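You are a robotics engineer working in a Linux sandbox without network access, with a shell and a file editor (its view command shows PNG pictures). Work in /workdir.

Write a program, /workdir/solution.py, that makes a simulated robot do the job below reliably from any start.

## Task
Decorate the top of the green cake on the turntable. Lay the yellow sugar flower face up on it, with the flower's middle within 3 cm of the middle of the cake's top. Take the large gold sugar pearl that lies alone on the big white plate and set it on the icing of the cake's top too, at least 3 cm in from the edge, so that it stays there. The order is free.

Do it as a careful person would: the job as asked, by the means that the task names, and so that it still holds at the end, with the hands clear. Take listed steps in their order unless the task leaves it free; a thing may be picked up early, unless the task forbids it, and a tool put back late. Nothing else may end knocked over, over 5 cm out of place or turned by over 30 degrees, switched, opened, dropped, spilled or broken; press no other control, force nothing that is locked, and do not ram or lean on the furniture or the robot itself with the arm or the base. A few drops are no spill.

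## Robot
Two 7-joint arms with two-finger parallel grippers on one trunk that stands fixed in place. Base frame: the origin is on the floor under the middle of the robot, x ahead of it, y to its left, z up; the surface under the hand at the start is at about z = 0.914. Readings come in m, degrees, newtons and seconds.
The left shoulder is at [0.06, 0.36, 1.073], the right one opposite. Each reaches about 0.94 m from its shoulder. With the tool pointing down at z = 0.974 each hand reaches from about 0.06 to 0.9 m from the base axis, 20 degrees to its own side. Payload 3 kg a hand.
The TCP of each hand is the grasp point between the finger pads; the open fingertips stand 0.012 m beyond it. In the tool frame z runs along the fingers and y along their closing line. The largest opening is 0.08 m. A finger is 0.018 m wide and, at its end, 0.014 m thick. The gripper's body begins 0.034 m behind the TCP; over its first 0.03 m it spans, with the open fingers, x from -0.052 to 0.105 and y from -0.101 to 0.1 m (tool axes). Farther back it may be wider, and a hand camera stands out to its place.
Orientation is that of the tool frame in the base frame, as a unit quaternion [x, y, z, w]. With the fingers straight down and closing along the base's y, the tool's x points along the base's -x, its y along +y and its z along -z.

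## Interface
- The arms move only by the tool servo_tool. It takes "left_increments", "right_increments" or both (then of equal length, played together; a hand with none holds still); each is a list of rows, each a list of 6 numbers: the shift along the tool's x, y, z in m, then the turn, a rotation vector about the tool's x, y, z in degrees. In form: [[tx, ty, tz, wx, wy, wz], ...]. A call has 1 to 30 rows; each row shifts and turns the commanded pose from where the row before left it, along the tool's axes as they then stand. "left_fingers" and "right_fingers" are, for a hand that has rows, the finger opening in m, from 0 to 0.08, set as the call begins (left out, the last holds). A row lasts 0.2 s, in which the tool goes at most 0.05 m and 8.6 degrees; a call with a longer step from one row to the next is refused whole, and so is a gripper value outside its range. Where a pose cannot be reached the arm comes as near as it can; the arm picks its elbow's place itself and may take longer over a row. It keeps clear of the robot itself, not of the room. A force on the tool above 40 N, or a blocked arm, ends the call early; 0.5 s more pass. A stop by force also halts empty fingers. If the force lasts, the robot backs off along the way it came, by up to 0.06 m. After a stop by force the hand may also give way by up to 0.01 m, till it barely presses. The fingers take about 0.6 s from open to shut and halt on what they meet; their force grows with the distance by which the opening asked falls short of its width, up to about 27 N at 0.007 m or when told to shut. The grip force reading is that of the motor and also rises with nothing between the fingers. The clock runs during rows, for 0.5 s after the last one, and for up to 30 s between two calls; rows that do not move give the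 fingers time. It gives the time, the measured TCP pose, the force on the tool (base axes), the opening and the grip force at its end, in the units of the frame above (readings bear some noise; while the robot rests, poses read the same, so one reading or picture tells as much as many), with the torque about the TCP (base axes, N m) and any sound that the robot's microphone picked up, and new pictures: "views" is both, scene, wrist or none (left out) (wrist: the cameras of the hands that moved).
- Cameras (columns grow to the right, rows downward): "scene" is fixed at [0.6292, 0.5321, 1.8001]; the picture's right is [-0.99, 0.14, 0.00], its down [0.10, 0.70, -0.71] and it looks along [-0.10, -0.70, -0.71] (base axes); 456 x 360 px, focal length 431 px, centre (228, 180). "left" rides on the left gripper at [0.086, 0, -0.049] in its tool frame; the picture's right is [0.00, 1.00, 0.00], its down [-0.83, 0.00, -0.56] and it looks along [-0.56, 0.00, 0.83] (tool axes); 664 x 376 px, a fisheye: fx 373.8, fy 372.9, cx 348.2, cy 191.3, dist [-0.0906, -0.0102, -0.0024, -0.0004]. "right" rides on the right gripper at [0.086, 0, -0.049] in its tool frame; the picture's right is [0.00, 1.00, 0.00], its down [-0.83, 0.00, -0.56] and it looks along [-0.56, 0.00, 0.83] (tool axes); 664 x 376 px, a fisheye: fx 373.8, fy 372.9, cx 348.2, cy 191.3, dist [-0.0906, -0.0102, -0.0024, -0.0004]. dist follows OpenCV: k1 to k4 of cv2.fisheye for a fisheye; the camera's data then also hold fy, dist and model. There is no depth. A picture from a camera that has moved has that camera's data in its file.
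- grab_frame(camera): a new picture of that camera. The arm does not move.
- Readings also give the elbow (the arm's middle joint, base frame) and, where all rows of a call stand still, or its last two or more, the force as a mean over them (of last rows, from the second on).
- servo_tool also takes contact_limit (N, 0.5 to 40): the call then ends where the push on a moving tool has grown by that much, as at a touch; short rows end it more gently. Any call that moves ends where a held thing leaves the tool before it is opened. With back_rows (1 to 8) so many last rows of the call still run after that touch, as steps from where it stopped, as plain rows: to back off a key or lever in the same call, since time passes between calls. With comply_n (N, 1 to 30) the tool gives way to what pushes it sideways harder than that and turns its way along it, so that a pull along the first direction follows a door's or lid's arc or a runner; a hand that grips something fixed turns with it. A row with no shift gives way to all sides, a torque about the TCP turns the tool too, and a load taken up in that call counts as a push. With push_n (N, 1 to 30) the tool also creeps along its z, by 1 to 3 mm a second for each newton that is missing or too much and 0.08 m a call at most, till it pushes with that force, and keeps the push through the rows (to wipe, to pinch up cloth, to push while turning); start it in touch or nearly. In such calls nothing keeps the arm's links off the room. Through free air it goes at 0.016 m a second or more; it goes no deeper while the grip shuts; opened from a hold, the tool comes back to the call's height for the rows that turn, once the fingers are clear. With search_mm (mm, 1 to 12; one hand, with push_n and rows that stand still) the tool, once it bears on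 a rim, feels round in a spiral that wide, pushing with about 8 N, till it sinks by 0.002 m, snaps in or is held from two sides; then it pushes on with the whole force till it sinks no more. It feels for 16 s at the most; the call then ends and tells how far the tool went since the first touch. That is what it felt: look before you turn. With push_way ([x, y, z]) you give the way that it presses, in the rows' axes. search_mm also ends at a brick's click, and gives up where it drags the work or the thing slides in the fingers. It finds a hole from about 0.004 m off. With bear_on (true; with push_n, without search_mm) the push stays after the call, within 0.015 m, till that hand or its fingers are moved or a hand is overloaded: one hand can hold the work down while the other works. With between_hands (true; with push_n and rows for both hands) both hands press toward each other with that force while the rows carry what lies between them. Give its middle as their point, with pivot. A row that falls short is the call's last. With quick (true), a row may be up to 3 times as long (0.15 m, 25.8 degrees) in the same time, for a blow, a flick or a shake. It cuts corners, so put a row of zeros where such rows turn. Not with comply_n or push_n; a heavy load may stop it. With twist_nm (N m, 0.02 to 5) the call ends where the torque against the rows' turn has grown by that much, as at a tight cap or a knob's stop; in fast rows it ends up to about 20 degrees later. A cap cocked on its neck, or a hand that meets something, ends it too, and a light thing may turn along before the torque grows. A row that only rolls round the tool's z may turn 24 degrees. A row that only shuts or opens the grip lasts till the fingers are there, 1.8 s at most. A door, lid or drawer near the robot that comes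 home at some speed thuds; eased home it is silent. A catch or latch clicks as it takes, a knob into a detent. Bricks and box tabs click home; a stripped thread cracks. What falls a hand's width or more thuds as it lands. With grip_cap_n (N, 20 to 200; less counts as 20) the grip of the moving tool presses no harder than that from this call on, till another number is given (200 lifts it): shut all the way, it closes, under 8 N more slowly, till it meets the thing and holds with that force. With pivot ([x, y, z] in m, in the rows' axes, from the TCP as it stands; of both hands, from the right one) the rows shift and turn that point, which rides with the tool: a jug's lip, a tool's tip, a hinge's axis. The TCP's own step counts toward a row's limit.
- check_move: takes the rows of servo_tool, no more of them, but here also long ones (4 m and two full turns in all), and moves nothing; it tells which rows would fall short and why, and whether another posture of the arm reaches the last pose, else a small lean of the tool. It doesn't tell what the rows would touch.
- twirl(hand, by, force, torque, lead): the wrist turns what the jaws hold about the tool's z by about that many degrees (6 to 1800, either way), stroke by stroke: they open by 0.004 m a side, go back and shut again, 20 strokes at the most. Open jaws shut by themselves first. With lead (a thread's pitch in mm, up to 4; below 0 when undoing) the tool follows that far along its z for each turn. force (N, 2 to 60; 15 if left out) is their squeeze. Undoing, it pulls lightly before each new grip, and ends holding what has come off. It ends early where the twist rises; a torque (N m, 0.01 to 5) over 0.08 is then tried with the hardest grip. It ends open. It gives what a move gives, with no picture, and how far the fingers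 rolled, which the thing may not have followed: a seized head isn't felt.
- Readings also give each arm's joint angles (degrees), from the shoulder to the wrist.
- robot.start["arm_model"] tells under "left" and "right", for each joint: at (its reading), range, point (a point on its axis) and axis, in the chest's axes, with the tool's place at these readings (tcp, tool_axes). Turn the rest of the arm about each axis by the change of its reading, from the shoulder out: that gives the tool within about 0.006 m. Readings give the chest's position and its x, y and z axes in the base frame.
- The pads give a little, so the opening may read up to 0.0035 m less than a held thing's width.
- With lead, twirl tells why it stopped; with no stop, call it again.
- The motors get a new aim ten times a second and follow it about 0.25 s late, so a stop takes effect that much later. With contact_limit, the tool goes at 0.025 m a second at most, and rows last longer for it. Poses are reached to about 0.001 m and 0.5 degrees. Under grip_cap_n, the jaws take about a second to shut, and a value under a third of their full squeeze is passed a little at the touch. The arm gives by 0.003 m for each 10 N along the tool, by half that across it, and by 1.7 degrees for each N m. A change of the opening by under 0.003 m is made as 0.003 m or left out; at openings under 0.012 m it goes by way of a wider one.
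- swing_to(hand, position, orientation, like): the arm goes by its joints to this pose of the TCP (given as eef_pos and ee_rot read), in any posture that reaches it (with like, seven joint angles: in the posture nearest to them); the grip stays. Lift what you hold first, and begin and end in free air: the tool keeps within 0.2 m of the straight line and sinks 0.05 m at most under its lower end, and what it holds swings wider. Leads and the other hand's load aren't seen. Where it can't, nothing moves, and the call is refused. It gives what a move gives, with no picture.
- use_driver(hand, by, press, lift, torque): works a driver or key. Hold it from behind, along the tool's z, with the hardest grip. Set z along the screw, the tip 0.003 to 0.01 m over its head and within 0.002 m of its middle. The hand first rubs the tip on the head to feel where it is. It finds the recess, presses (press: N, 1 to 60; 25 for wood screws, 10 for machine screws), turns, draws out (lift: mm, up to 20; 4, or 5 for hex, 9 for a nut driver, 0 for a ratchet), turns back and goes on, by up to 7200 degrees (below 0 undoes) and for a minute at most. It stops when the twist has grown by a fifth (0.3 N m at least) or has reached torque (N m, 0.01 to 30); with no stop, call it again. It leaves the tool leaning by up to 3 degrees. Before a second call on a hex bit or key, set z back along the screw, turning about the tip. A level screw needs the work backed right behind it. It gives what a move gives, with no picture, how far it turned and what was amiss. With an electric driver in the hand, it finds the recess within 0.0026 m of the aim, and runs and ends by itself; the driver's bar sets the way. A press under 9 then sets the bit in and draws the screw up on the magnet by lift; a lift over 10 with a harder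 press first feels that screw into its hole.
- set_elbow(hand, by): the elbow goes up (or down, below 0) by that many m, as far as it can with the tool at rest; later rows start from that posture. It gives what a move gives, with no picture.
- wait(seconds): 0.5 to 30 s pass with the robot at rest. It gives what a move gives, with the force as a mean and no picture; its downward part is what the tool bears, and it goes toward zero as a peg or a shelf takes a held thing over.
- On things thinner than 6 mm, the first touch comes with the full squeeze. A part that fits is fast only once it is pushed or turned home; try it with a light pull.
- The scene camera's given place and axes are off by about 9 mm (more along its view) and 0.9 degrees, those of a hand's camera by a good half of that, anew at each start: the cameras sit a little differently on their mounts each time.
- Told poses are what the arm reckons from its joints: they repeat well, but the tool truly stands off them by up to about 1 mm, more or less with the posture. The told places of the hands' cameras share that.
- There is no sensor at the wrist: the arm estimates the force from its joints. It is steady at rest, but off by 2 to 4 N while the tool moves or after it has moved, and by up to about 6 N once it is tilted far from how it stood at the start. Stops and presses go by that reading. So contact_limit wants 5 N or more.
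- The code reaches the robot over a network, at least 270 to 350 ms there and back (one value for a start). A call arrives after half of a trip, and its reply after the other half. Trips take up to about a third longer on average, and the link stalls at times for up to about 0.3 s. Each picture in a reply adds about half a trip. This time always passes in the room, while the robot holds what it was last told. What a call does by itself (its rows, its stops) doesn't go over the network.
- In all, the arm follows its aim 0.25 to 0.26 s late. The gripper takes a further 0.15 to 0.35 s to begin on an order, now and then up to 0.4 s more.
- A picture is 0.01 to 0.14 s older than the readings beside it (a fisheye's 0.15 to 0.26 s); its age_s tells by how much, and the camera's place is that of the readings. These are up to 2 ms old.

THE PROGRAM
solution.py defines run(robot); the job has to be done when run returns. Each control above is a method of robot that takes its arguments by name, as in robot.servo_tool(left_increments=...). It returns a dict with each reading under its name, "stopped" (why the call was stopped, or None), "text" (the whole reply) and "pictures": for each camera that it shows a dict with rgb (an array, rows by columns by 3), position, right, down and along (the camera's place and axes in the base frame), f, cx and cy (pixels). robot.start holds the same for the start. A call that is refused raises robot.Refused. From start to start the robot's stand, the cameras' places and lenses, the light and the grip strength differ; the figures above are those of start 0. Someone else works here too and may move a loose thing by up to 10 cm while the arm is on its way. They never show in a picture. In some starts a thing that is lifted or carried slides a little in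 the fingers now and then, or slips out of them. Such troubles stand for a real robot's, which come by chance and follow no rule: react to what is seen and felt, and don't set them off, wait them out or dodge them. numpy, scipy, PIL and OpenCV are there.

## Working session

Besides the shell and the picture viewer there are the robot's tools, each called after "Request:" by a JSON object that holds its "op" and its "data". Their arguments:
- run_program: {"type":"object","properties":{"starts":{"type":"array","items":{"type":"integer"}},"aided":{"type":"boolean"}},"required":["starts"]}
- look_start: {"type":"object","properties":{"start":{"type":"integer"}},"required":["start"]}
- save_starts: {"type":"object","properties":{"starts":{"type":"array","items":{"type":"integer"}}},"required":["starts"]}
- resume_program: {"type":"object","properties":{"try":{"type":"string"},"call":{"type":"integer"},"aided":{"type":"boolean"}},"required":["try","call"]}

Start 0 reads:
clock: 0.0
left_eef_pos: [0.3242, 0.0887, 1.4563]
left_ee_rot: [0.0, 1.0, 0.0, 0.0]
left_ft_force: [0.0, 0.0, 0.0]
left_wrist_torque: [0.0, 0.0, 0.0]
left_width: 0.0801
left_grasp_force: 0.0
left_joint angles: [35.8, -14.8, 7.1, 74.6, 2.1, 120.1, 43.7]
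left_elbow: [0.053, 0.353, 1.3988]
right_eef_pos: [0.4263, -0.2318, 1.4127]
right_ee_rot: [0.0, 1.0, 0.0, 0.0]
right_ft_force: [0.0, 0.0, 0.0]
right_wrist_torque: [0.0, 0.0, 0.0]
right_width: 0.0801
right_grasp_force: 0.1
right_joint angles: [6.3, -19.3, 9.1, 86.8, 3.2, 112.2, 16.0]
right_elbow: [0.0309, -0.3501, 1.3979]
chest position: [-0.0, -0.0, 1.073]
chest axes: [[1.0, -0.0002, 0.0], [0.0002, 1.0, 0.0], [0.0, 0.0, 1.0]]
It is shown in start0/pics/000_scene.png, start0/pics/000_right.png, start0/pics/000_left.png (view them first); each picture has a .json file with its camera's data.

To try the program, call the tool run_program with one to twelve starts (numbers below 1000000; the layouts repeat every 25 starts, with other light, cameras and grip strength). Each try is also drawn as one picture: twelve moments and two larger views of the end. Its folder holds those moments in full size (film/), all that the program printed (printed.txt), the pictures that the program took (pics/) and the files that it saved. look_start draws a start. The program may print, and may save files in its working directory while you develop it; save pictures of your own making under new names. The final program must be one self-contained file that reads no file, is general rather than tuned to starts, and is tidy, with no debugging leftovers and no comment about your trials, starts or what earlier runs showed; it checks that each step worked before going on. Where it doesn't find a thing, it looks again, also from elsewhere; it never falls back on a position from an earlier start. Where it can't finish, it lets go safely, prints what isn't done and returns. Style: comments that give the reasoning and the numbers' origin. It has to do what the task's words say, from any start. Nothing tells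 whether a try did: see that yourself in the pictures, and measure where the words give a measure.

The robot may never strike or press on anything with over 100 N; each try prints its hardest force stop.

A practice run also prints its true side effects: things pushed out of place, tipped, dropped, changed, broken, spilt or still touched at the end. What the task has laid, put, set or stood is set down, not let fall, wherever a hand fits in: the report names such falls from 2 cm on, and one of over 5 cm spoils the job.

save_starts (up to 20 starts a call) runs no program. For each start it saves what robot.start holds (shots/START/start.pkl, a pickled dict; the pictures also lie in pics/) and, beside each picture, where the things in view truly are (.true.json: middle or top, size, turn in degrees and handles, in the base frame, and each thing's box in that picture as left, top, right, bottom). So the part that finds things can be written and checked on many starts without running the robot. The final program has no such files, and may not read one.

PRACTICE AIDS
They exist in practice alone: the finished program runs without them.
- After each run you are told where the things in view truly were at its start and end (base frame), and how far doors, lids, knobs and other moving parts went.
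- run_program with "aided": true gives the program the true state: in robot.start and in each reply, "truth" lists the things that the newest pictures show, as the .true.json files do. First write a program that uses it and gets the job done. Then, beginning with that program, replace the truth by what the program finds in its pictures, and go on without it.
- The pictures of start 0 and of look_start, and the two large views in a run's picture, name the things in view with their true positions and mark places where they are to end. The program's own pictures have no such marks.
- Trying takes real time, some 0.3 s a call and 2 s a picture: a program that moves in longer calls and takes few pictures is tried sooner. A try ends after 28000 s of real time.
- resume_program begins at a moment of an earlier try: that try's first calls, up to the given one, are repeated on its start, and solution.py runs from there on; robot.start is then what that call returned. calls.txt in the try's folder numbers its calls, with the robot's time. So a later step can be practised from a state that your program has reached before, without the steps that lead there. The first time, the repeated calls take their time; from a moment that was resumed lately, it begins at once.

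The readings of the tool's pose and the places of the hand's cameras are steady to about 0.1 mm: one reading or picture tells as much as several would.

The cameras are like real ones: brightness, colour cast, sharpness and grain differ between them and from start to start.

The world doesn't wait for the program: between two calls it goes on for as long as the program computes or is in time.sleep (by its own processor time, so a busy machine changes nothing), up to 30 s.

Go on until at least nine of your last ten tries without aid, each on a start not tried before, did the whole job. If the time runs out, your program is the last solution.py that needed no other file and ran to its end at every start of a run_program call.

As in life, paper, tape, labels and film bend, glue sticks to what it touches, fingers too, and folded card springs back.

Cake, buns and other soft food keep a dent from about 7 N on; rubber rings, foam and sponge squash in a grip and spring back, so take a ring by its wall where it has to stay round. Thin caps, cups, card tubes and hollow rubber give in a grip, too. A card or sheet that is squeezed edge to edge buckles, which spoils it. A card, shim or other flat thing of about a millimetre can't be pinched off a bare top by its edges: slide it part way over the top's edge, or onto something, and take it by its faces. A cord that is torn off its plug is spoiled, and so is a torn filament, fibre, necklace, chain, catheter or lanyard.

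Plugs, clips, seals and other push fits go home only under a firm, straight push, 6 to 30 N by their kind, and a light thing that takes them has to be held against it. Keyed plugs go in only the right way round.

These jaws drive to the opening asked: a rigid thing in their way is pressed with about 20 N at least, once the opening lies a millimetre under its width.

```bash
cd /workdir; ls -laR . | head -50; cat start0/pics/*.json; nproc; python3 -c "import cv2, scipy, numpy; print(cv2.__version__, scipy.__version__, numpy.__version__)"
```

```text
.:
total 16
drwxr-xr-x  4 agent agent 4096 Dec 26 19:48 .
drwxr-xr-x 22 root  root  4096 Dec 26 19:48 ..
drwxr-xr-x  2 agent agent 4096 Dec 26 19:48 pics
drwxr-xr-x  3 agent agent 4096 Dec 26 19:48 start0

./pics:
total 8
drwxr-xr-x 2 agent agent 4096 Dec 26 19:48 .
drwxr-xr-x 4 agent agent 4096 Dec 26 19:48 ..

./start0:
total 12
drwxr-xr-x 3 agent agent 4096 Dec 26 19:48 .
drwxr-xr-x 4 agent agent 4096 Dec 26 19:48 ..
drwxr-xr-x 2 agent agent 4096 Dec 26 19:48 pics

./start0/pics:
total 852
drwxr-xr-x 2 agent agent   4096 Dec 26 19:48 .
drwxr-xr-x 3 agent agent   4096 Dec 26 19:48 ..
-rw-r--r-- 1 agent agent    275 Jan  1  1970 000_left.json
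-rw-r--r-- 1 agent agent 291626 Jan  1  1970 000_left.png
-rw-r--r-- 1 agent agent    273 Jan  1  1970 000_right.json
-rw-r--r-- 1 agent agent 308674 Jan  1  1970 000_right.png
-rw-r--r-- 1 agent agent    190 Jan  1  1970 000_scene.json
-rw-r--r-- 1 agent agent 244479 Jan  1  1970 000_scene.png
{"position": [0.2388, 0.0887, 1.5052], "right": [0.0006, 1.0, -0.0012], "down": [0.8273, 0.0002, 0.5617], "along": [0.5617, -0.0014, -0.8273], "f": 373.8, "cx": 348.2, "cy": 191.3, "fy": 372.9, "dist": [-0.0906, -0.0102, -0.0024, -0.0004], "model": "fisheye", "age_s": 0.255}{"position": [0.3412, -0.232, 1.4615], "right": [0.0001, 1.0, -0.0013], "down": [0.827, 0.0006, 0.5621], "along": [0.5621, -0.0011, -0.827], "f": 373.8, "cx": 348.2, "cy": 191.3, "fy": 372.9, "dist": [-0.0906, -0.0102, -0.0024, -0.0004], "model": "fisheye", "age_s": 0.193}{"position": [0.6292, 0.5321, 1.8001], "right": [-0.99, 0.1411, 0.0], "down": [0.0998, 0.7, -0.7071], "along": [-0.0998, -0.7, -0.7071], "f": 431.4, "cx": 228.0, "cy": 180.0, "age_s": 0.093}2
4.12.0 1.16.1 2.3.5
```

View /workdir/start0/pics/000_scene.png

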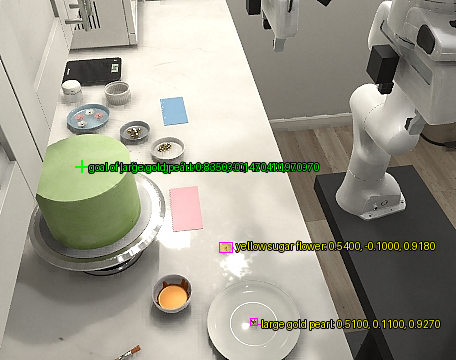

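View /workdir/start0/pics/000_right.png

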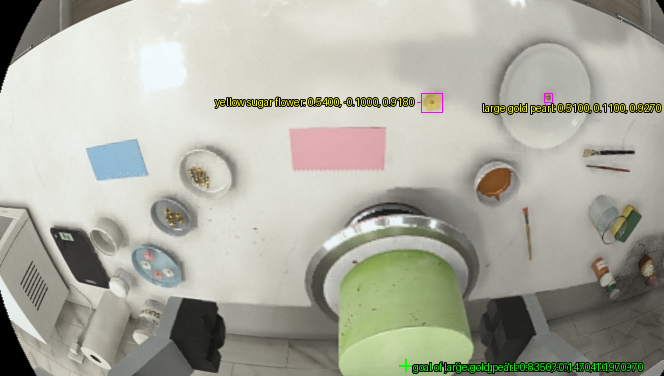

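View /workdir/start0/pics/000_left.png

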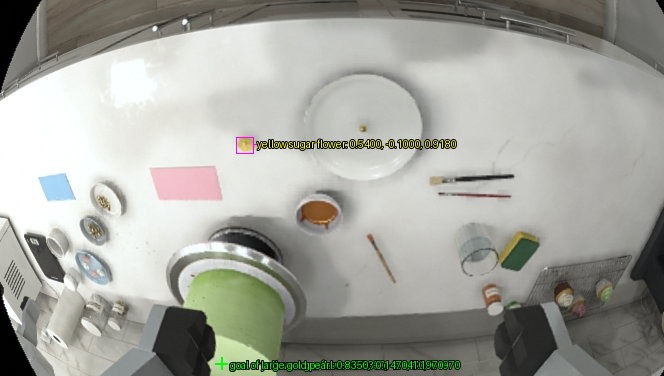

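Request:
{"op": "save_starts", "data": {"starts": [0,1,2,3,4,5,6,7,8,9,10,11]}}

```text
shots/0: start.pkl, pics/000_scene.true.json, pics/000_right.true.json, pics/000_left.true.json
shots/1: start.pkl, pics/000_scene.true.json, pics/000_right.true.json, pics/000_left.true.json
shots/2: start.pkl, pics/000_scene.true.json, pics/000_right.true.json, pics/000_left.true.json
shots/3: start.pkl, pics/000_scene.true.json, pics/000_right.true.json, pics/000_left.true.json
shots/4: start.pkl, pics/000_scene.true.json, pics/000_right.true.json, pics/000_left.true.json
shots/5: start.pkl, pics/000_scene.true.json, pics/000_right.true.json, pics/000_left.true.json
shots/6: start.pkl, pics/000_scene.true.json, pics/000_right.true.json, pics/000_left.true.json
shots/7: start.pkl, pics/000_scene.true.json, pics/000_right.true.json, pics/000_left.true.json
shots/8: start.pkl, pics/000_scene.true.json, pics/000_right.true.json, pics/000_left.true.json
shots/9: start.pkl, pics/000_scene.true.json, pics/000_right.true.json, pics/000_left.true.json
shots/10: start.pkl, pics/000_scene.true.json, pics/000_right.true.json, pics/000_left.true.json
shots/11: start.pkl, pics/000_scene.true.json, pics/000_right.true.json, pics/000_left.true.json
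```

```bash
cd /workdir; ls -R shots/0; cat shots/0/pics/*.true.json; python3 -c "
import pickle
s=pickle.load(open('shots/0/start.pkl','rb'))
for k,v in s.items():
    if k!='pictures': print(k, ':', v)
for k,v in s['pictures'].items():
    print(k, {a:(b if a!='rgb' else b.shape) for a,b in v.items()})
"
```

```text
shots/0:
pics
start.pkl

shots/0/pics:
000_left.json
000_left.png
000_left.true.json
000_right.json
000_right.png
000_right.true.json
000_scene.json
000_scene.png
000_scene.true.json
{"time_s": 0.0, "things": [{"name": "yellow sugar flower", "centre": [0.54, -0.1, 0.918], "size": [0.032, 0.03, 0.008], "yaw": -90.0, "tilt": 0, "foot_top_z": [0.914, 0.922], "box": [236, 137, 253, 153]}, {"name": "cake top", "top": [0.835, -0.147, 1.197], "size": [0.136, 0.136], "yaw": -90.0}, {"name": "large gold pearl", "centre": [0.51, 0.11, 0.927], "size": [0.014, 0.014, 0.014], "yaw": -90.0, "tilt": 0, "foot_top_z": [0.92, 0.934]}]}{"time_s": 0.0, "things": [{"name": "yellow sugar flower", "centre": [0.54, -0.1, 0.918], "size": [0.032, 0.03, 0.008], "yaw": -90.0, "tilt": 0, "foot_top_z": [0.914, 0.922], "box": [421, 93, 442, 112]}, {"name": "cake top", "top": [0.835, -0.147, 1.197], "size": [0.136, 0.136], "yaw": -90.0}, {"name": "large gold pearl", "centre": [0.51, 0.11, 0.927], "size": [0.014, 0.014, 0.014], "yaw": -90.0, "tilt": 0, "foot_top_z": [0.92, 0.934], "box": [544, 93, 552, 102]}]}{"time_s": 0.0, "things": [{"name": "yellow sugar flower", "centre": [0.54, -0.1, 0.918], "size": [0.032, 0.03, 0.008], "yaw": -90.0, "tilt": 0, "foot_top_z": [0.914, 0.922], "box": [219, 242, 232, 252]}, {"name": "cake top", "top": [0.835, -0.147, 1.197], "size": [0.136, 0.136], "yaw": -90.0}, {"name": "large gold pearl", "centre": [0.51, 0.11, 0.927], "size": [0.014, 0.014, 0.014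], "yaw": -90.0, "tilt": 0, "foot_top_z": [0.92, 0.934], "box": [250, 318, 257, 325]}]}stopped : None
text : clock: 0.0
left_eef_pos: [0.3242, 0.0887, 1.4563]
left_ee_rot: [0.0, 1.0, 0.0, 0.0]
left_ft_force: [0.0, 0.0, 0.0]
left_wrist_torque: [0.0, 0.0, 0.0]
left_width: 0.0801
left_grasp_force: 0.0
left_joint angles: [35.8, -14.8, 7.1, 74.6, 2.1, 120.1, 43.7]
left_elbow: [0.053, 0.353, 1.3988]
right_eef_pos: [0.4263, -0.2318, 1.4127]
right_ee_rot: [0.0, 1.0, 0.0, 0.0]
right_ft_force: [0.0, 0.0, 0.0]
right_wrist_torque: [0.0, 0.0, 0.0]
right_width: 0.0801
right_grasp_force: 0.1
right_joint angles: [6.3, -19.3, 9.1, 86.8, 3.2, 112.2, 16.0]
right_elbow: [0.0309, -0.3501, 1.3979]
chest position: [-0.0, -0.0, 1.073]
chest axes: [[1.0, -0.0002, 0.0], [0.0002, 1.0, 0.0], [0.0, 0.0, 1.0]]
clock : 0.0
left_eef_pos : [0.3242, 0.0887, 1.4563]
left_ee_rot : [0.0, 1.0, 0.0, 0.0]
left_ft_force : [0.0, 0.0, 0.0]
left_wrist_torque : [0.0, 0.0, 0.0]
left_width : 0.0801
left_grasp_force : 0.0
left_joint angles : [35.8, -14.8, 7.1, 74.6, 2.1, 120.1, 43.7]
left_elbow : [0.053, 0.353, 1.3988]
right_eef_pos : [0.4263, -0.2318, 1.4127]
right_ee_rot : [0.0, 1.0, 0.0, 0.0]
right_ft_force : [0.0, 0.0, 0.0]
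right_wrist_torque : [0.0, 0.0, 0.0]
right_width : 0.0801
right_grasp_force : 0.1
right_joint angles : [6.3, -19.3, 9.1, 86.8, 3.2, 112.2, 16.0]
right_elbow : [0.0309, -0.3501, 1.3979]
chest position : [-0.0, -0.0, 1.073]
chest axes : [[1.0, -0.0002, 0.0], [0.0002, 1.0, 0.0], [0.0, 0.0, 1.0]]
arm_model : {'left': {'at': [35.83, -14.85, 7.1, 74.62, 2.12, 120.11, 43.72], 'range': [[-164.0, 164.0], [-99.0, 99.0], [-164.0, 164.0], [6.0, 174.0], [-164.0, 164.0], [-33.0, 179.0], [-209.0, 119.0]], 'point': [[0.06, 0.36, 0.0], [0.06, 0.36, 0.0], [-0.0057, 0.4074, 0.3054], [0.0525, 0.3528, 0.3264], [0.2606, 0.1495, 0.5903], [0.2606, 0.1495, 0.5903], [0.3241, 0.0886, 0.4833]], 'axis': [[0.0, 0.0, -1.0], [0.5854, 0.8108, 0.0], [0.2078, -0.15, -0.9666], [0.6777, 0.7346, 0.0317], [-0.625, 0.5982, -0.5015], [0.6916, 0.7223, -0.0004], [0.0004, 0.0001, 1.0]], 'slides': [False, False, False, False, False, False, False], 'tcp': [0.3241, 0.0886, 0.3833], 'tool_axes': [[-1.0, 0.0006, 0.0004], [0.0006, 1.0, -0.0001], [-0.0004, -0.0001, -1.0]]}, 'right': {'at': [6.27, -19.29, 9.07, 86.83, 3.21, 112.19, 16.05], 'range': [[-164.0, 164.0], [-99.0, 99.0], [-164.0, 164.0], [6.0, 174.0], [-164.0, 164.0], [-33.0, 179.0], [-209.0, 119.0]], 'point': [[0.06, -0.36, 0.0], [0.06, -0.36, 0.0], [-0.0438, -0.3714, 0.2983], [0.0313, -0.3501, 0.3252], [0.3417, -0.2559, 0.5465], [0.3417, -0.2559, 0.5465], [0.4263, -0.2316, 0.4396]], 'axis': [[0.0, 0.0, 1.0], [-0.1092, 0.994, 0.0], [-0.3284, -0.0361, 0.9439], [-0.2556, 0.9654, -0.052], [0.8898, 0.256, 0.3779], [-0.2764, 0.961, -0.0002], [0.0002, -0.0002, -1.0]], 'slides': [False, False, False, False, False, False, False], 'tcp': [0.4263, -0.2316, 0.3396], 'tool_axes': [[-1.0, 0.0, -0.0002], [0.0, 1.0, -0.0002], [0.0002, -0.0002, -1.0]]}}
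scene {'position': array([0.6292, 0.5321, 1.8001]), 'right': array([-0.99  ,  0.1411,  0.    ]), 'down': array([ 0.0998,  0.7   , -0.7071]), 'along': array([-0.0998, -0.7   , -0.7071]), 'f': 431.4, 'cx': 228.0, 'cy': 180.0, 'age_s': 0.093, 'rgb': (360, 456, 3)}
right {'position': array([ 0.3412, -0.232 ,  1.4615]), 'right': array([ 1.0e-04,  1.0e+00, -1.3e-03]), 'down': array([8.270e-01, 6.000e-04, 5.621e-01]), 'along': array([ 0.5621, -0.0011, -0.827 ]), 'f': 373.8, 'cx': 348.2, 'cy': 191.3, 'fy': 372.9, 'dist': array([-0.0906, -0.0102, -0.0024, -0.0004]), 'model': 'fisheye', 'age_s': 0.193, 'rgb': (376, 664, 3)}
left {'position': array([0.2388, 0.0887, 1.5052]), 'right': array([ 6.0e-04,  1.0e+00, -1.2e-03]), 'down': array([8.273e-01, 2.000e-04, 5.617e-01]), 'along': array([ 0.5617, -0.0014, -0.8273]), 'f': 373.8, 'cx': 348.2, 'cy': 191.3, 'fy': 372.9, 'dist': array([-0.0906, -0.0102, -0.0024, -0.0004]), 'model': 'fisheye', 'age_s': 0.255, 'rgb': (376, 664, 3)}
```

Request:
{"op": "save_starts", "data": {"starts": [12,13,14,15,16,17,18,19,20,21,22,23,24]}}

```text
shots/12: start.pkl, pics/000_scene.true.json, pics/000_right.true.json, pics/000_left.true.json
shots/13: start.pkl, pics/000_scene.true.json, pics/000_right.true.json, pics/000_left.true.json
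shots/14: start.pkl, pics/000_scene.true.json, pics/000_right.true.json, pics/000_left.true.json
shots/15: start.pkl, pics/000_scene.true.json, pics/000_right.true.json, pics/000_left.true.json
shots/16: start.pkl, pics/000_scene.true.json, pics/000_right.true.json, pics/000_left.true.json
shots/17: start.pkl, pics/000_scene.true.json, pics/000_right.true.json, pics/000_left.true.json
shots/18: start.pkl, pics/000_scene.true.json, pics/000_right.true.json, pics/000_left.true.json
shots/19: start.pkl, pics/000_scene.true.json, pics/000_right.true.json, pics/000_left.true.json
shots/20: start.pkl, pics/000_scene.true.json, pics/000_right.true.json, pics/000_left.true.json
shots/21: start.pkl, pics/000_scene.true.json, pics/000_right.true.json, pics/000_left.true.json
shots/22: start.pkl, pics/000_scene.true.json, pics/000_right.true.json, pics/000_left.true.json
shots/23: start.pkl, pics/000_scene.true.json, pics/000_right.true.json, pics/000_left.true.json
shots/24: start.pkl, pics/000_scene.true.json, pics/000_right.true.json, pics/000_left.true.json
```

```bash
cd /workdir; cat > common.py <<'E'
import pickle, json, numpy as np, glob, os
def load(i):
    s=pickle.load(open(f'shots/{i}/start.pkl','rb'))
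    t={}
    for c in ['scene','left','right']:
        for th in json.load(open(f'shots/{i}/pics/000_{c}.true.json'))['things']:
            t.setdefault(th['name'],th)
    return s,t
E
python3 -c "
from common import *
for i in range(25):
    s,t=load(i)
    print(i, 'L',s['left_eef_pos'],s['left_ee_rot'],'R',s['right_eef_pos'],s['right_ee_rot'], s['chest position'], s['pictures']['scene']['position'])
    for k,v in t.items(): print('     ',k,{a:b for a,b in v.items() if a not in('name','box')})
"
python3 -c "
from common import *
from PIL import Image
for c,cols in [('scene',4),('left',3),('right',3)]:
  for p,rng in enumerate([range(0,12),range(12,25)]):
    ims=[load(i)[0]['pictures'][c]['rgb'] for i in rng]
    h,w,_=ims[0].shape
    rows=(len(ims)+cols-1)//cols
    M=np.zeros((rows*h,cols*w,3),np.uint8)
    for k,im in enumerate(ims): M[k//cols*h:(k//cols+1)*h,k%cols*w:(k%cols+1)*w]=im
    Image.fromarray(M).save(f'/tmp/m_{c}_{p}.png')
"
```

```text
0 L [0.3242, 0.0887, 1.4563] [0.0, 1.0, 0.0, 0.0] R [0.4263, -0.2318, 1.4127] [0.0, 1.0, 0.0, 0.0] [-0.0, -0.0, 1.073] [0.6292 0.5321 1.8001]
      yellow sugar flower {'centre': [0.54, -0.1, 0.918], 'size': [0.032, 0.03, 0.008], 'yaw': -90.0, 'tilt': 0, 'foot_top_z': [0.914, 0.922]}
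      cake top {'top': [0.835, -0.147, 1.197], 'size': [0.136, 0.136], 'yaw': -90.0}
      large gold pearl {'centre': [0.51, 0.11, 0.927], 'size': [0.014, 0.014, 0.014], 'yaw': -90.0, 'tilt': 0, 'foot_top_z': [0.92, 0.934]}
1 L [0.3124, 0.1232, 1.4784] [0.0, 1.0, -0.001, 0.0] R [0.3709, -0.1749, 1.431] [0.001, 1.0, 0.0, 0.0] [-0.0002, 0.0001, 1.0731] [ 0.0563 -0.7735  2.0109]
      yellow sugar flower {'centre': [0.49, -0.1, 0.918], 'size': [0.032, 0.03, 0.008], 'yaw': -90.0, 'tilt': 0, 'foot_top_z': [0.914, 0.922]}
      cake top {'top': [0.785, -0.147, 1.197], 'size': [0.136, 0.136], 'yaw': -90.0}
      large gold pearl {'centre': [0.46, 0.11, 0.927], 'size': [0.014, 0.014, 0.014], 'yaw': -90.0, 'tilt': 0, 'foot_top_z': [0.92, 0.934]}
2 L [0.3172, 0.1119, 1.4427] [0.0, 1.0, 0.0, -0.001] R [0.431, -0.2225, 1.4177] [0.0, 1.0, 0.0, 0.001] [-0.0001, -0.0003, 1.073] [0.3111 0.5484 1.7374]
      yellow sugar flower {'centre': [0.54, -0.05, 0.918], 'size': [0.032, 0.03, 0.008], 'yaw': -90.0, 'tilt': 0, 'foot_top_z': [0.914, 0.922]}
      cake top {'top': [0.835, -0.097, 1.197], 'size': [0.136, 0.136], 'yaw': -90.0}
      large gold pearl {'centre': [0.51, 0.16, 0.927], 'size': [0.014, 0.014, 0.014], 'yaw': -90.0, 'tilt': 0, 'foot_top_z': [0.92, 0.934]}
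3 L [0.4574, 0.1609, 1.3883] [0.0, 1.0, 0.0, 0.0] R [0.4093, -0.2606, 1.3997] [0.0, 1.0, 0.0, 0.0] [0.0001, -0.0001, 1.073] [0.5766 0.5028 1.8321]
      yellow sugar flower {'centre': [0.54, -0.1, 0.918], 'size': [0.032, 0.03, 0.008], 'yaw': -90.0, 'tilt': 0, 'foot_top_z': [0.914, 0.922]}
      cake top {'top': [0.835, -0.146, 1.197], 'size': [0.136, 0.136], 'yaw': -90.0}
      large gold pearl {'centre': [0.51, 0.11, 0.927], 'size': [0.014, 0.014, 0.014], 'yaw': -90.0, 'tilt': 0, 'foot_top_z': [0.92, 0.934]}
4 L [0.3254, 0.0833, 1.4327] [0.0, 1.0, 0.0, -0.001] R [0.3072, -0.1359, 1.4835] [0.0, 1.0, 0.001, 0.0] [-0.0002, -0.0, 1.0729] [0.1159 0.5359 1.6445]
      yellow sugar flower {'centre': [0.49, -0.1, 0.918], 'size': [0.032, 0.03, 0.008], 'yaw': -90.0, 'tilt': 0, 'foot_top_z': [0.914, 0.922]}
      cake top {'top': [0.785, -0.146, 1.197], 'size': [0.136, 0.136], 'yaw': -90.0}
5 L [0.3949, 0.1123, 1.401] [0.0, 1.0, 0.0, 0.001] R [0.4202, -0.2417, 1.4325] [0.0, 1.0, 0.0, 0.0] [0.0001, 0.0, 1.073] [0.6204 0.6585 1.6044]
      yellow sugar flower {'centre': [0.49, -0.15, 0.918], 'size': [0.032, 0.03, 0.008], 'yaw': -90.0, 'tilt': 0, 'foot_top_z': [0.914, 0.922]}
      cake top {'top': [0.785, -0.196, 1.197], 'size': [0.136, 0.136], 'yaw': -90.0}
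      large gold pearl {'centre': [0.46, 0.06, 0.927], 'size': [0.014, 0.014, 0.014], 'yaw': -90.0, 'tilt': 0, 'foot_top_z': [0.92, 0.934]}
6 L [0.3972, 0.1072, 1.3882] [0.001, 1.0, 0.001, 0.001] R [0.4383, -0.2669, 1.4049] [0.001, 1.0, 0.0, 0.0] [-0.0, 0.0001, 1.0729] [ 0.7405 -0.7347  1.6771]
      yellow sugar flower {'centre': [0.54, -0.1, 0.918], 'size': [0.032, 0.03, 0.008], 'yaw': -90.0, 'tilt': 0, 'foot_top_z': [0.914, 0.922]}
      cake top {'top': [0.835, -0.147, 1.197], 'size': [0.136, 0.136], 'yaw': -90.0}
      large gold pearl {'centre': [0.51, 0.11, 0.927], 'size': [0.014, 0.014, 0.014], 'yaw': -90.0, 'tilt': 0, 'foot_top_z': [0.92, 0.934]}
7 L [0.3242, 0.0902, 1.4564] [0.0, 1.0, 0.0, 0.0] R [0.3645, -0.1893, 1.453] [0.001, 1.0, 0.0, -0.001] [0.0001, 0.0, 1.0729] [0.3035 0.5717 1.7262]
      yellow sugar flower {'centre': [0.49, -0.1, 0.918], 'size': [0.032, 0.03, 0.008], 'yaw': -90.0, 'tilt': 0, 'foot_top_z': [0.914, 0.922]}
      cake top {'top': [0.785, -0.147, 1.197], 'size': [0.136, 0.136], 'yaw': -90.0}
      large gold pearl {'centre': [0.46, 0.11, 0.927], 'size': [0.014, 0.014, 0.014], 'yaw': -90.0, 'tilt': 0, 'foot_top_z': [0.92, 0.934]}
8 L [0.3233, 0.0903, 1.4547] [0.0, 1.0, 0.0, 0.0] R [0.2963, -0.158, 1.4675] [0.001, 1.0, 0.0, 0.0] [0.0002, -0.0001, 1.0732] [0.2743 0.6569 2.1298]
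      yellow sugar flower {'centre': [0.49, -0.1, 0.918], 'size': [0.032, 0.03, 0.008], 'yaw': -90.0, 'tilt': 0, 'foot_top_z': [0.914, 0.922]}
      cake top {'top': [0.785, -0.146, 1.197], 'size': [0.136, 0.136], 'yaw': -90.0}
9 L [0.376, 0.1661, 1.4251] [-0.002, 1.0, -0.001, 0.0] R [0.3811, -0.1538, 1.4353] [0.0, 1.0, 0.0, 0.0] [0.0002, 0.0001, 1.073] [0.2449 0.5982 1.6608]
      yellow sugar flower {'centre': [0.54, -0.1, 0.918], 'size': [0.032, 0.03, 0.008], 'yaw': -90.0, 'tilt': 0, 'foot_top_z': [0.914, 0.922]}
      cake top {'top': [0.835, -0.146, 1.197], 'size': [0.136, 0.136], 'yaw': -90.0}
      large gold pearl {'centre': [0.51, 0.11, 0.927], 'size': [0.014, 0.014, 0.014], 'yaw': -90.0, 'tilt': 0, 'foot_top_z': [0.92, 0.934]}
10 L [0.3291, 0.0656, 1.416] [0.0, 1.0, 0.0, 0.0] R [0.433, -0.2186, 1.4134] [0.0, 1.0, 0.0, 0.0] [0.0, -0.0, 1.0729] [0.2241 0.405  1.7855]
      yellow sugar flower {'centre': [0.54, -0.15, 0.918], 'size': [0.032, 0.03, 0.008], 'yaw': -90.0, 'tilt': 0, 'foot_top_z': [0.914, 0.922]}
      cake top {'top': [0.835, -0.197, 1.197], 'size': [0.136, 0.136], 'yaw': -90.0}
      large gold pearl {'centre': [0.51, 0.06, 0.927], 'size': [0.014, 0.014, 0.014], 'yaw': -90.0, 'tilt': 0, 'foot_top_z': [0.92, 0.934]}
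11 L [0.4733, 0.1033, 1.3575] [0.002, 1.0, 0.0, -0.001] R [0.4653, -0.2748, 1.3821] [0.0, 1.0, 0.0, 0.0] [0.0, -0.0, 1.0731] [ 0.1752 -1.0612  1.7809]
      yellow sugar flower {'centre': [0.49, -0.15, 0.918], 'size': [0.032, 0.03, 0.008], 'yaw': -90.0, 'tilt': 0, 'foot_top_z': [0.914, 0.922]}
      cake top {'top': [0.785, -0.197, 1.197], 'size': [0.136, 0.136], 'yaw': -90.0}
      large gold pearl {'centre': [0.46, 0.06, 0.927], 'size': [0.014, 0.014, 0.014], 'yaw': -90.0, 'tilt': 0, 'foot_top_z': [0.92, 0.934]}
      green cake {'centre': [0.785, -0.197, 1.122], 'size': [0.208, 0.208, 0.151], 'yaw': -90.0, 'tilt': 0, 'foot_top_z': [1.046, 1.197]}
      side plate {'centre': [0.46, 0.06, 0.924], 'size': [0.2, 0.197, 0.02], 'yaw': -90.0, 'tilt': 0, 'foot_top_z': [0.914, 0.934]}
12 L [0.3126, 0.124, 1.4697] [-0.001, 1.0, 0.001, 0.0] R [0.3696, -0.1786, 1.4358] [0.0, 1.0, 0.0, 0.0] [0.0, -0.0001, 1.073] [ 0.0539 -0.9112  1.8578]
      yellow sugar flower {'centre': [0.49, -0.1, 0.918], 'size': [0.032, 0.03, 0.008], 'yaw': -90.0, 'tilt': 0, 'foot_top_z': [0.914, 0.922]}
      cake top {'top': [0.785, -0.147, 1.197], 'size': [0.136, 0.136], 'yaw': -90.0}
13 L [0.316, 0.1124, 1.4656] [-0.001, 1.0, -0.001, -0.001] R [0.372, -0.1745, 1.4438] [0.0, 1.0, 0.0, 0.0] [-0.0001, -0.0001, 1.0728] [0.5524 0.6829 1.6223]
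      yellow sugar flower {'centre': [0.49, -0.1, 0.918], 'size': [0.032, 0.03, 0.008], 'yaw': -90.0, 'tilt': 0, 'foot_top_z': [0.914, 0.922]}
      cake top {'top': [0.785, -0.146, 1.197], 'size': [0.136, 0.136], 'yaw': -90.0}
      large gold pearl {'centre': [0.46, 0.11, 0.927], 'size': [0.014, 0.014, 0.014], 'yaw': -90.0, 'tilt': 0, 'foot_top_z': [0.92, 0.934]}
14 L [0.3109, 0.1267, 1.4548] [0.0, 1.0, 0.0, 0.0] R [0.4391, -0.2077, 1.4247] [0.001, 1.0, 0.0, -0.001] [0.0, 0.0001, 1.073] [0.417  0.7691 2.0643]
      yellow sugar flower {'centre': [0.49, -0.1, 0.918], 'size': [0.032, 0.03, 0.008], 'yaw': -90.0, 'tilt': 0, 'foot_top_z': [0.914, 0.922]}
      cake top {'top': [0.785, -0.147, 1.197], 'size': [0.136, 0.136], 'yaw': -90.0}
      large gold pearl {'centre': [0.46, 0.11, 0.927], 'size': [0.014, 0.014, 0.014], 'yaw': -90.0, 'tilt': 0, 'foot_top_z': [0.92, 0.934]}
15 L [0.316, 0.1134, 1.4734] [0.0, 1.0, 0.0, 0.0] R [0.297, -0.1568, 1.4654] [0.0, 1.0, 0.0, -0.001] [0.0, -0.0, 1.0729] [0.5092 0.5563 1.7901]
      yellow sugar flower {'centre': [0.49, -0.1, 0.918], 'size': [0.032, 0.03, 0.008], 'yaw': -90.0, 'tilt': 0, 'foot_top_z': [0.914, 0.922]}
      cake top {'top': [0.785, -0.147, 1.197], 'size': [0.136, 0.136], 'yaw': -90.0}
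      large gold pearl {'centre': [0.46, 0.11, 0.927], 'size': [0.014, 0.014, 0.014], 'yaw': -90.0, 'tilt': 0, 'foot_top_z': [0.92, 0.934]}
16 L [0.3998, 0.0943, 1.4143] [0.0, 1.0, 0.0, -0.001] R [0.3071, -0.1359, 1.4815] [0.0, 1.0, 0.0, 0.0] [0.0, -0.0001, 1.073] [ 0.2055 -0.5706  1.767 ]
      yellow sugar flower {'centre': [0.49, -0.1, 0.918], 'size': [0.032, 0.03, 0.008], 'yaw': -90.0, 'tilt': 0, 'foot_top_z': [0.914, 0.922]}
      cake top {'top': [0.785, -0.147, 1.197], 'size': [0.136, 0.136], 'yaw': -90.0}
17 L [0.3089, 0.1323, 1.4621] [0.0, 1.0, 0.0, 0.0] R [0.462, -0.149, 1.3858] [0.0, 1.0, 0.0, 0.0] [-0.0, -0.0, 1.073] [0.178  0.4614 1.7747]
      yellow sugar flower {'centre': [0.54, -0.05, 0.918], 'size': [0.032, 0.03, 0.008], 'yaw': -90.0, 'tilt': 0, 'foot_top_z': [0.914, 0.922]}
      cake top {'top': [0.835, -0.097, 1.197], 'size': [0.136, 0.136], 'yaw': -90.0}
      large gold pearl {'centre': [0.51, 0.16, 0.927], 'size': [0.014, 0.014, 0.014], 'yaw': -90.0, 'tilt': 0, 'foot_top_z': [0.92, 0.934]}
18 L [0.326, 0.0791, 1.4232] [0.0, 1.0, 0.0, -0.001] R [0.4813, -0.2488, 1.3959] [0.0, 1.0, 0.0, 0.0] [-0.0, -0.0, 1.0731] [0.3871 0.587  1.6698]
      yellow sugar flower {'centre': [0.54, -0.15, 0.918], 'size': [0.032, 0.03, 0.008], 'yaw': -90.0, 'tilt': 0, 'foot_top_z': [0.914, 0.922]}
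      cake top {'top': [0.835, -0.196, 1.197], 'size': [0.136, 0.136], 'yaw': -90.0}
      large gold pearl {'centre': [0.51, 0.06, 0.927], 'size': [0.014, 0.014, 0.014], 'yaw': -90.0, 'tilt': 0, 'foot_top_z': [0.92, 0.934]}
19 L [0.3176, 0.1092, 1.4639] [0.0, 1.0, 0.0, 0.0] R [0.2943, -0.1618, 1.4659] [0.001, 1.0, 0.0, 0.0] [0.0001, -0.0001, 1.0728] [ 0.0533 -0.6356  1.6105]
      yellow sugar flower {'centre': [0.49, -0.15, 0.918], 'size': [0.032, 0.03, 0.008], 'yaw': -90.0, 'tilt': 0, 'foot_top_z': [0.914, 0.922]}
      cake top {'top': [0.785, -0.197, 1.197], 'size': [0.136, 0.136], 'yaw': -90.0}
20 L [0.3954, 0.1092, 1.3941] [0.0, 1.0, 0.0, -0.001] R [0.4923, -0.2413, 1.3865] [0.003, 1.0, -0.001, 0.0] [-0.0001, -0.0001, 1.0731] [0.2   0.467 1.764]
      yellow sugar flower {'centre': [0.49, -0.1, 0.918], 'size': [0.032, 0.03, 0.008], 'yaw': -90.0, 'tilt': 0, 'foot_top_z': [0.914, 0.922]}
      cake top {'top': [0.785, -0.147, 1.197], 'size': [0.136, 0.136], 'yaw': -90.0}
      large gold pearl {'centre': [0.46, 0.11, 0.927], 'size': [0.014, 0.014, 0.014], 'yaw': -90.0, 'tilt': 0, 'foot_top_z': [0.92, 0.934]}
      green cake {'centre': [0.785, -0.147, 1.122], 'size': [0.208, 0.208, 0.151], 'yaw': -90.0, 'tilt': 0, 'foot_top_z': [1.046, 1.197]}
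21 L [0.331, 0.0566, 1.4072] [0.0, 1.0, 0.0, 0.0] R [0.3337, -0.2391, 1.4737] [0.001, 1.0, 0.0, 0.0] [-0.0, 0.0003, 1.073] [-0.1508 -0.8516  1.7995]
      yellow sugar flower {'centre': [0.49, -0.15, 0.918], 'size': [0.032, 0.03, 0.008], 'yaw': -90.0, 'tilt': 0, 'foot_top_z': [0.914, 0.922]}
      cake top {'top': [0.785, -0.196, 1.197], 'size': [0.136, 0.136], 'yaw': -90.0}
22 L [0.3636, 0.1908, 1.4577] [0.0, 1.0, 0.0, 0.0] R [0.3618, -0.1942, 1.4535] [0.0, 1.0, 0.0, -0.001] [-0.0, -0.0, 1.0731] [0.3884 0.6611 1.6752]
      yellow sugar flower {'centre': [0.54, -0.05, 0.918], 'size': [0.032, 0.03, 0.008], 'yaw': -90.0, 'tilt': 0, 'foot_top_z': [0.914, 0.922]}
      cake top {'top': [0.835, -0.097, 1.197], 'size': [0.136, 0.136], 'yaw': -90.0}
23 L [0.3325, 0.047, 1.4085] [0.0, 1.0, 0.0, 0.0] R [0.3858, -0.2941, 1.4554] [0.0, 1.0, 0.0, 0.0] [0.0, 0.0, 1.073] [0.6219 0.5076 1.7751]
      yellow sugar flower {'centre': [0.49, -0.15, 0.918], 'size': [0.032, 0.03, 0.008], 'yaw': -90.0, 'tilt': 0, 'foot_top_z': [0.914, 0.922]}
      cake top {'top': [0.785, -0.197, 1.197], 'size': [0.136, 0.136], 'yaw': -90.0}
      large gold pearl {'centre': [0.46, 0.06, 0.927], 'size': [0.014, 0.014, 0.014], 'yaw': -90.0, 'tilt': 0, 'foot_top_z': [0.92, 0.934]}
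24 L [0.4785, 0.0812, 1.3573] [0.0, 1.0, 0.0, 0.0] R [0.4659, -0.3174, 1.422] [0.0, 1.0, 0.0, -0.001] [0.0, -0.0, 1.073] [0.5057 0.7144 1.3224]
      yellow sugar flower {'centre': [0.49, -0.15, 0.918], 'size': [0.032, 0.03, 0.008], 'yaw': -90.0, 'tilt': 0, 'foot_top_z': [0.914, 0.922]}
      cake top {'top': [0.785, -0.197, 1.197], 'size': [0.136, 0.136], 'yaw': -90.0}
      large gold pearl {'centre': [0.46, 0.06, 0.927], 'size': [0.014, 0.014, 0.014], 'yaw': -90.0, 'tilt': 0, 'foot_top_z': [0.92, 0.934]}
      side plate {'centre': [0.46, 0.06, 0.924], 'size': [0.2, 0.197, 0.02], 'yaw': -90.0, 'tilt': 0, 'foot_top_z': [0.914, 0.934]}
```

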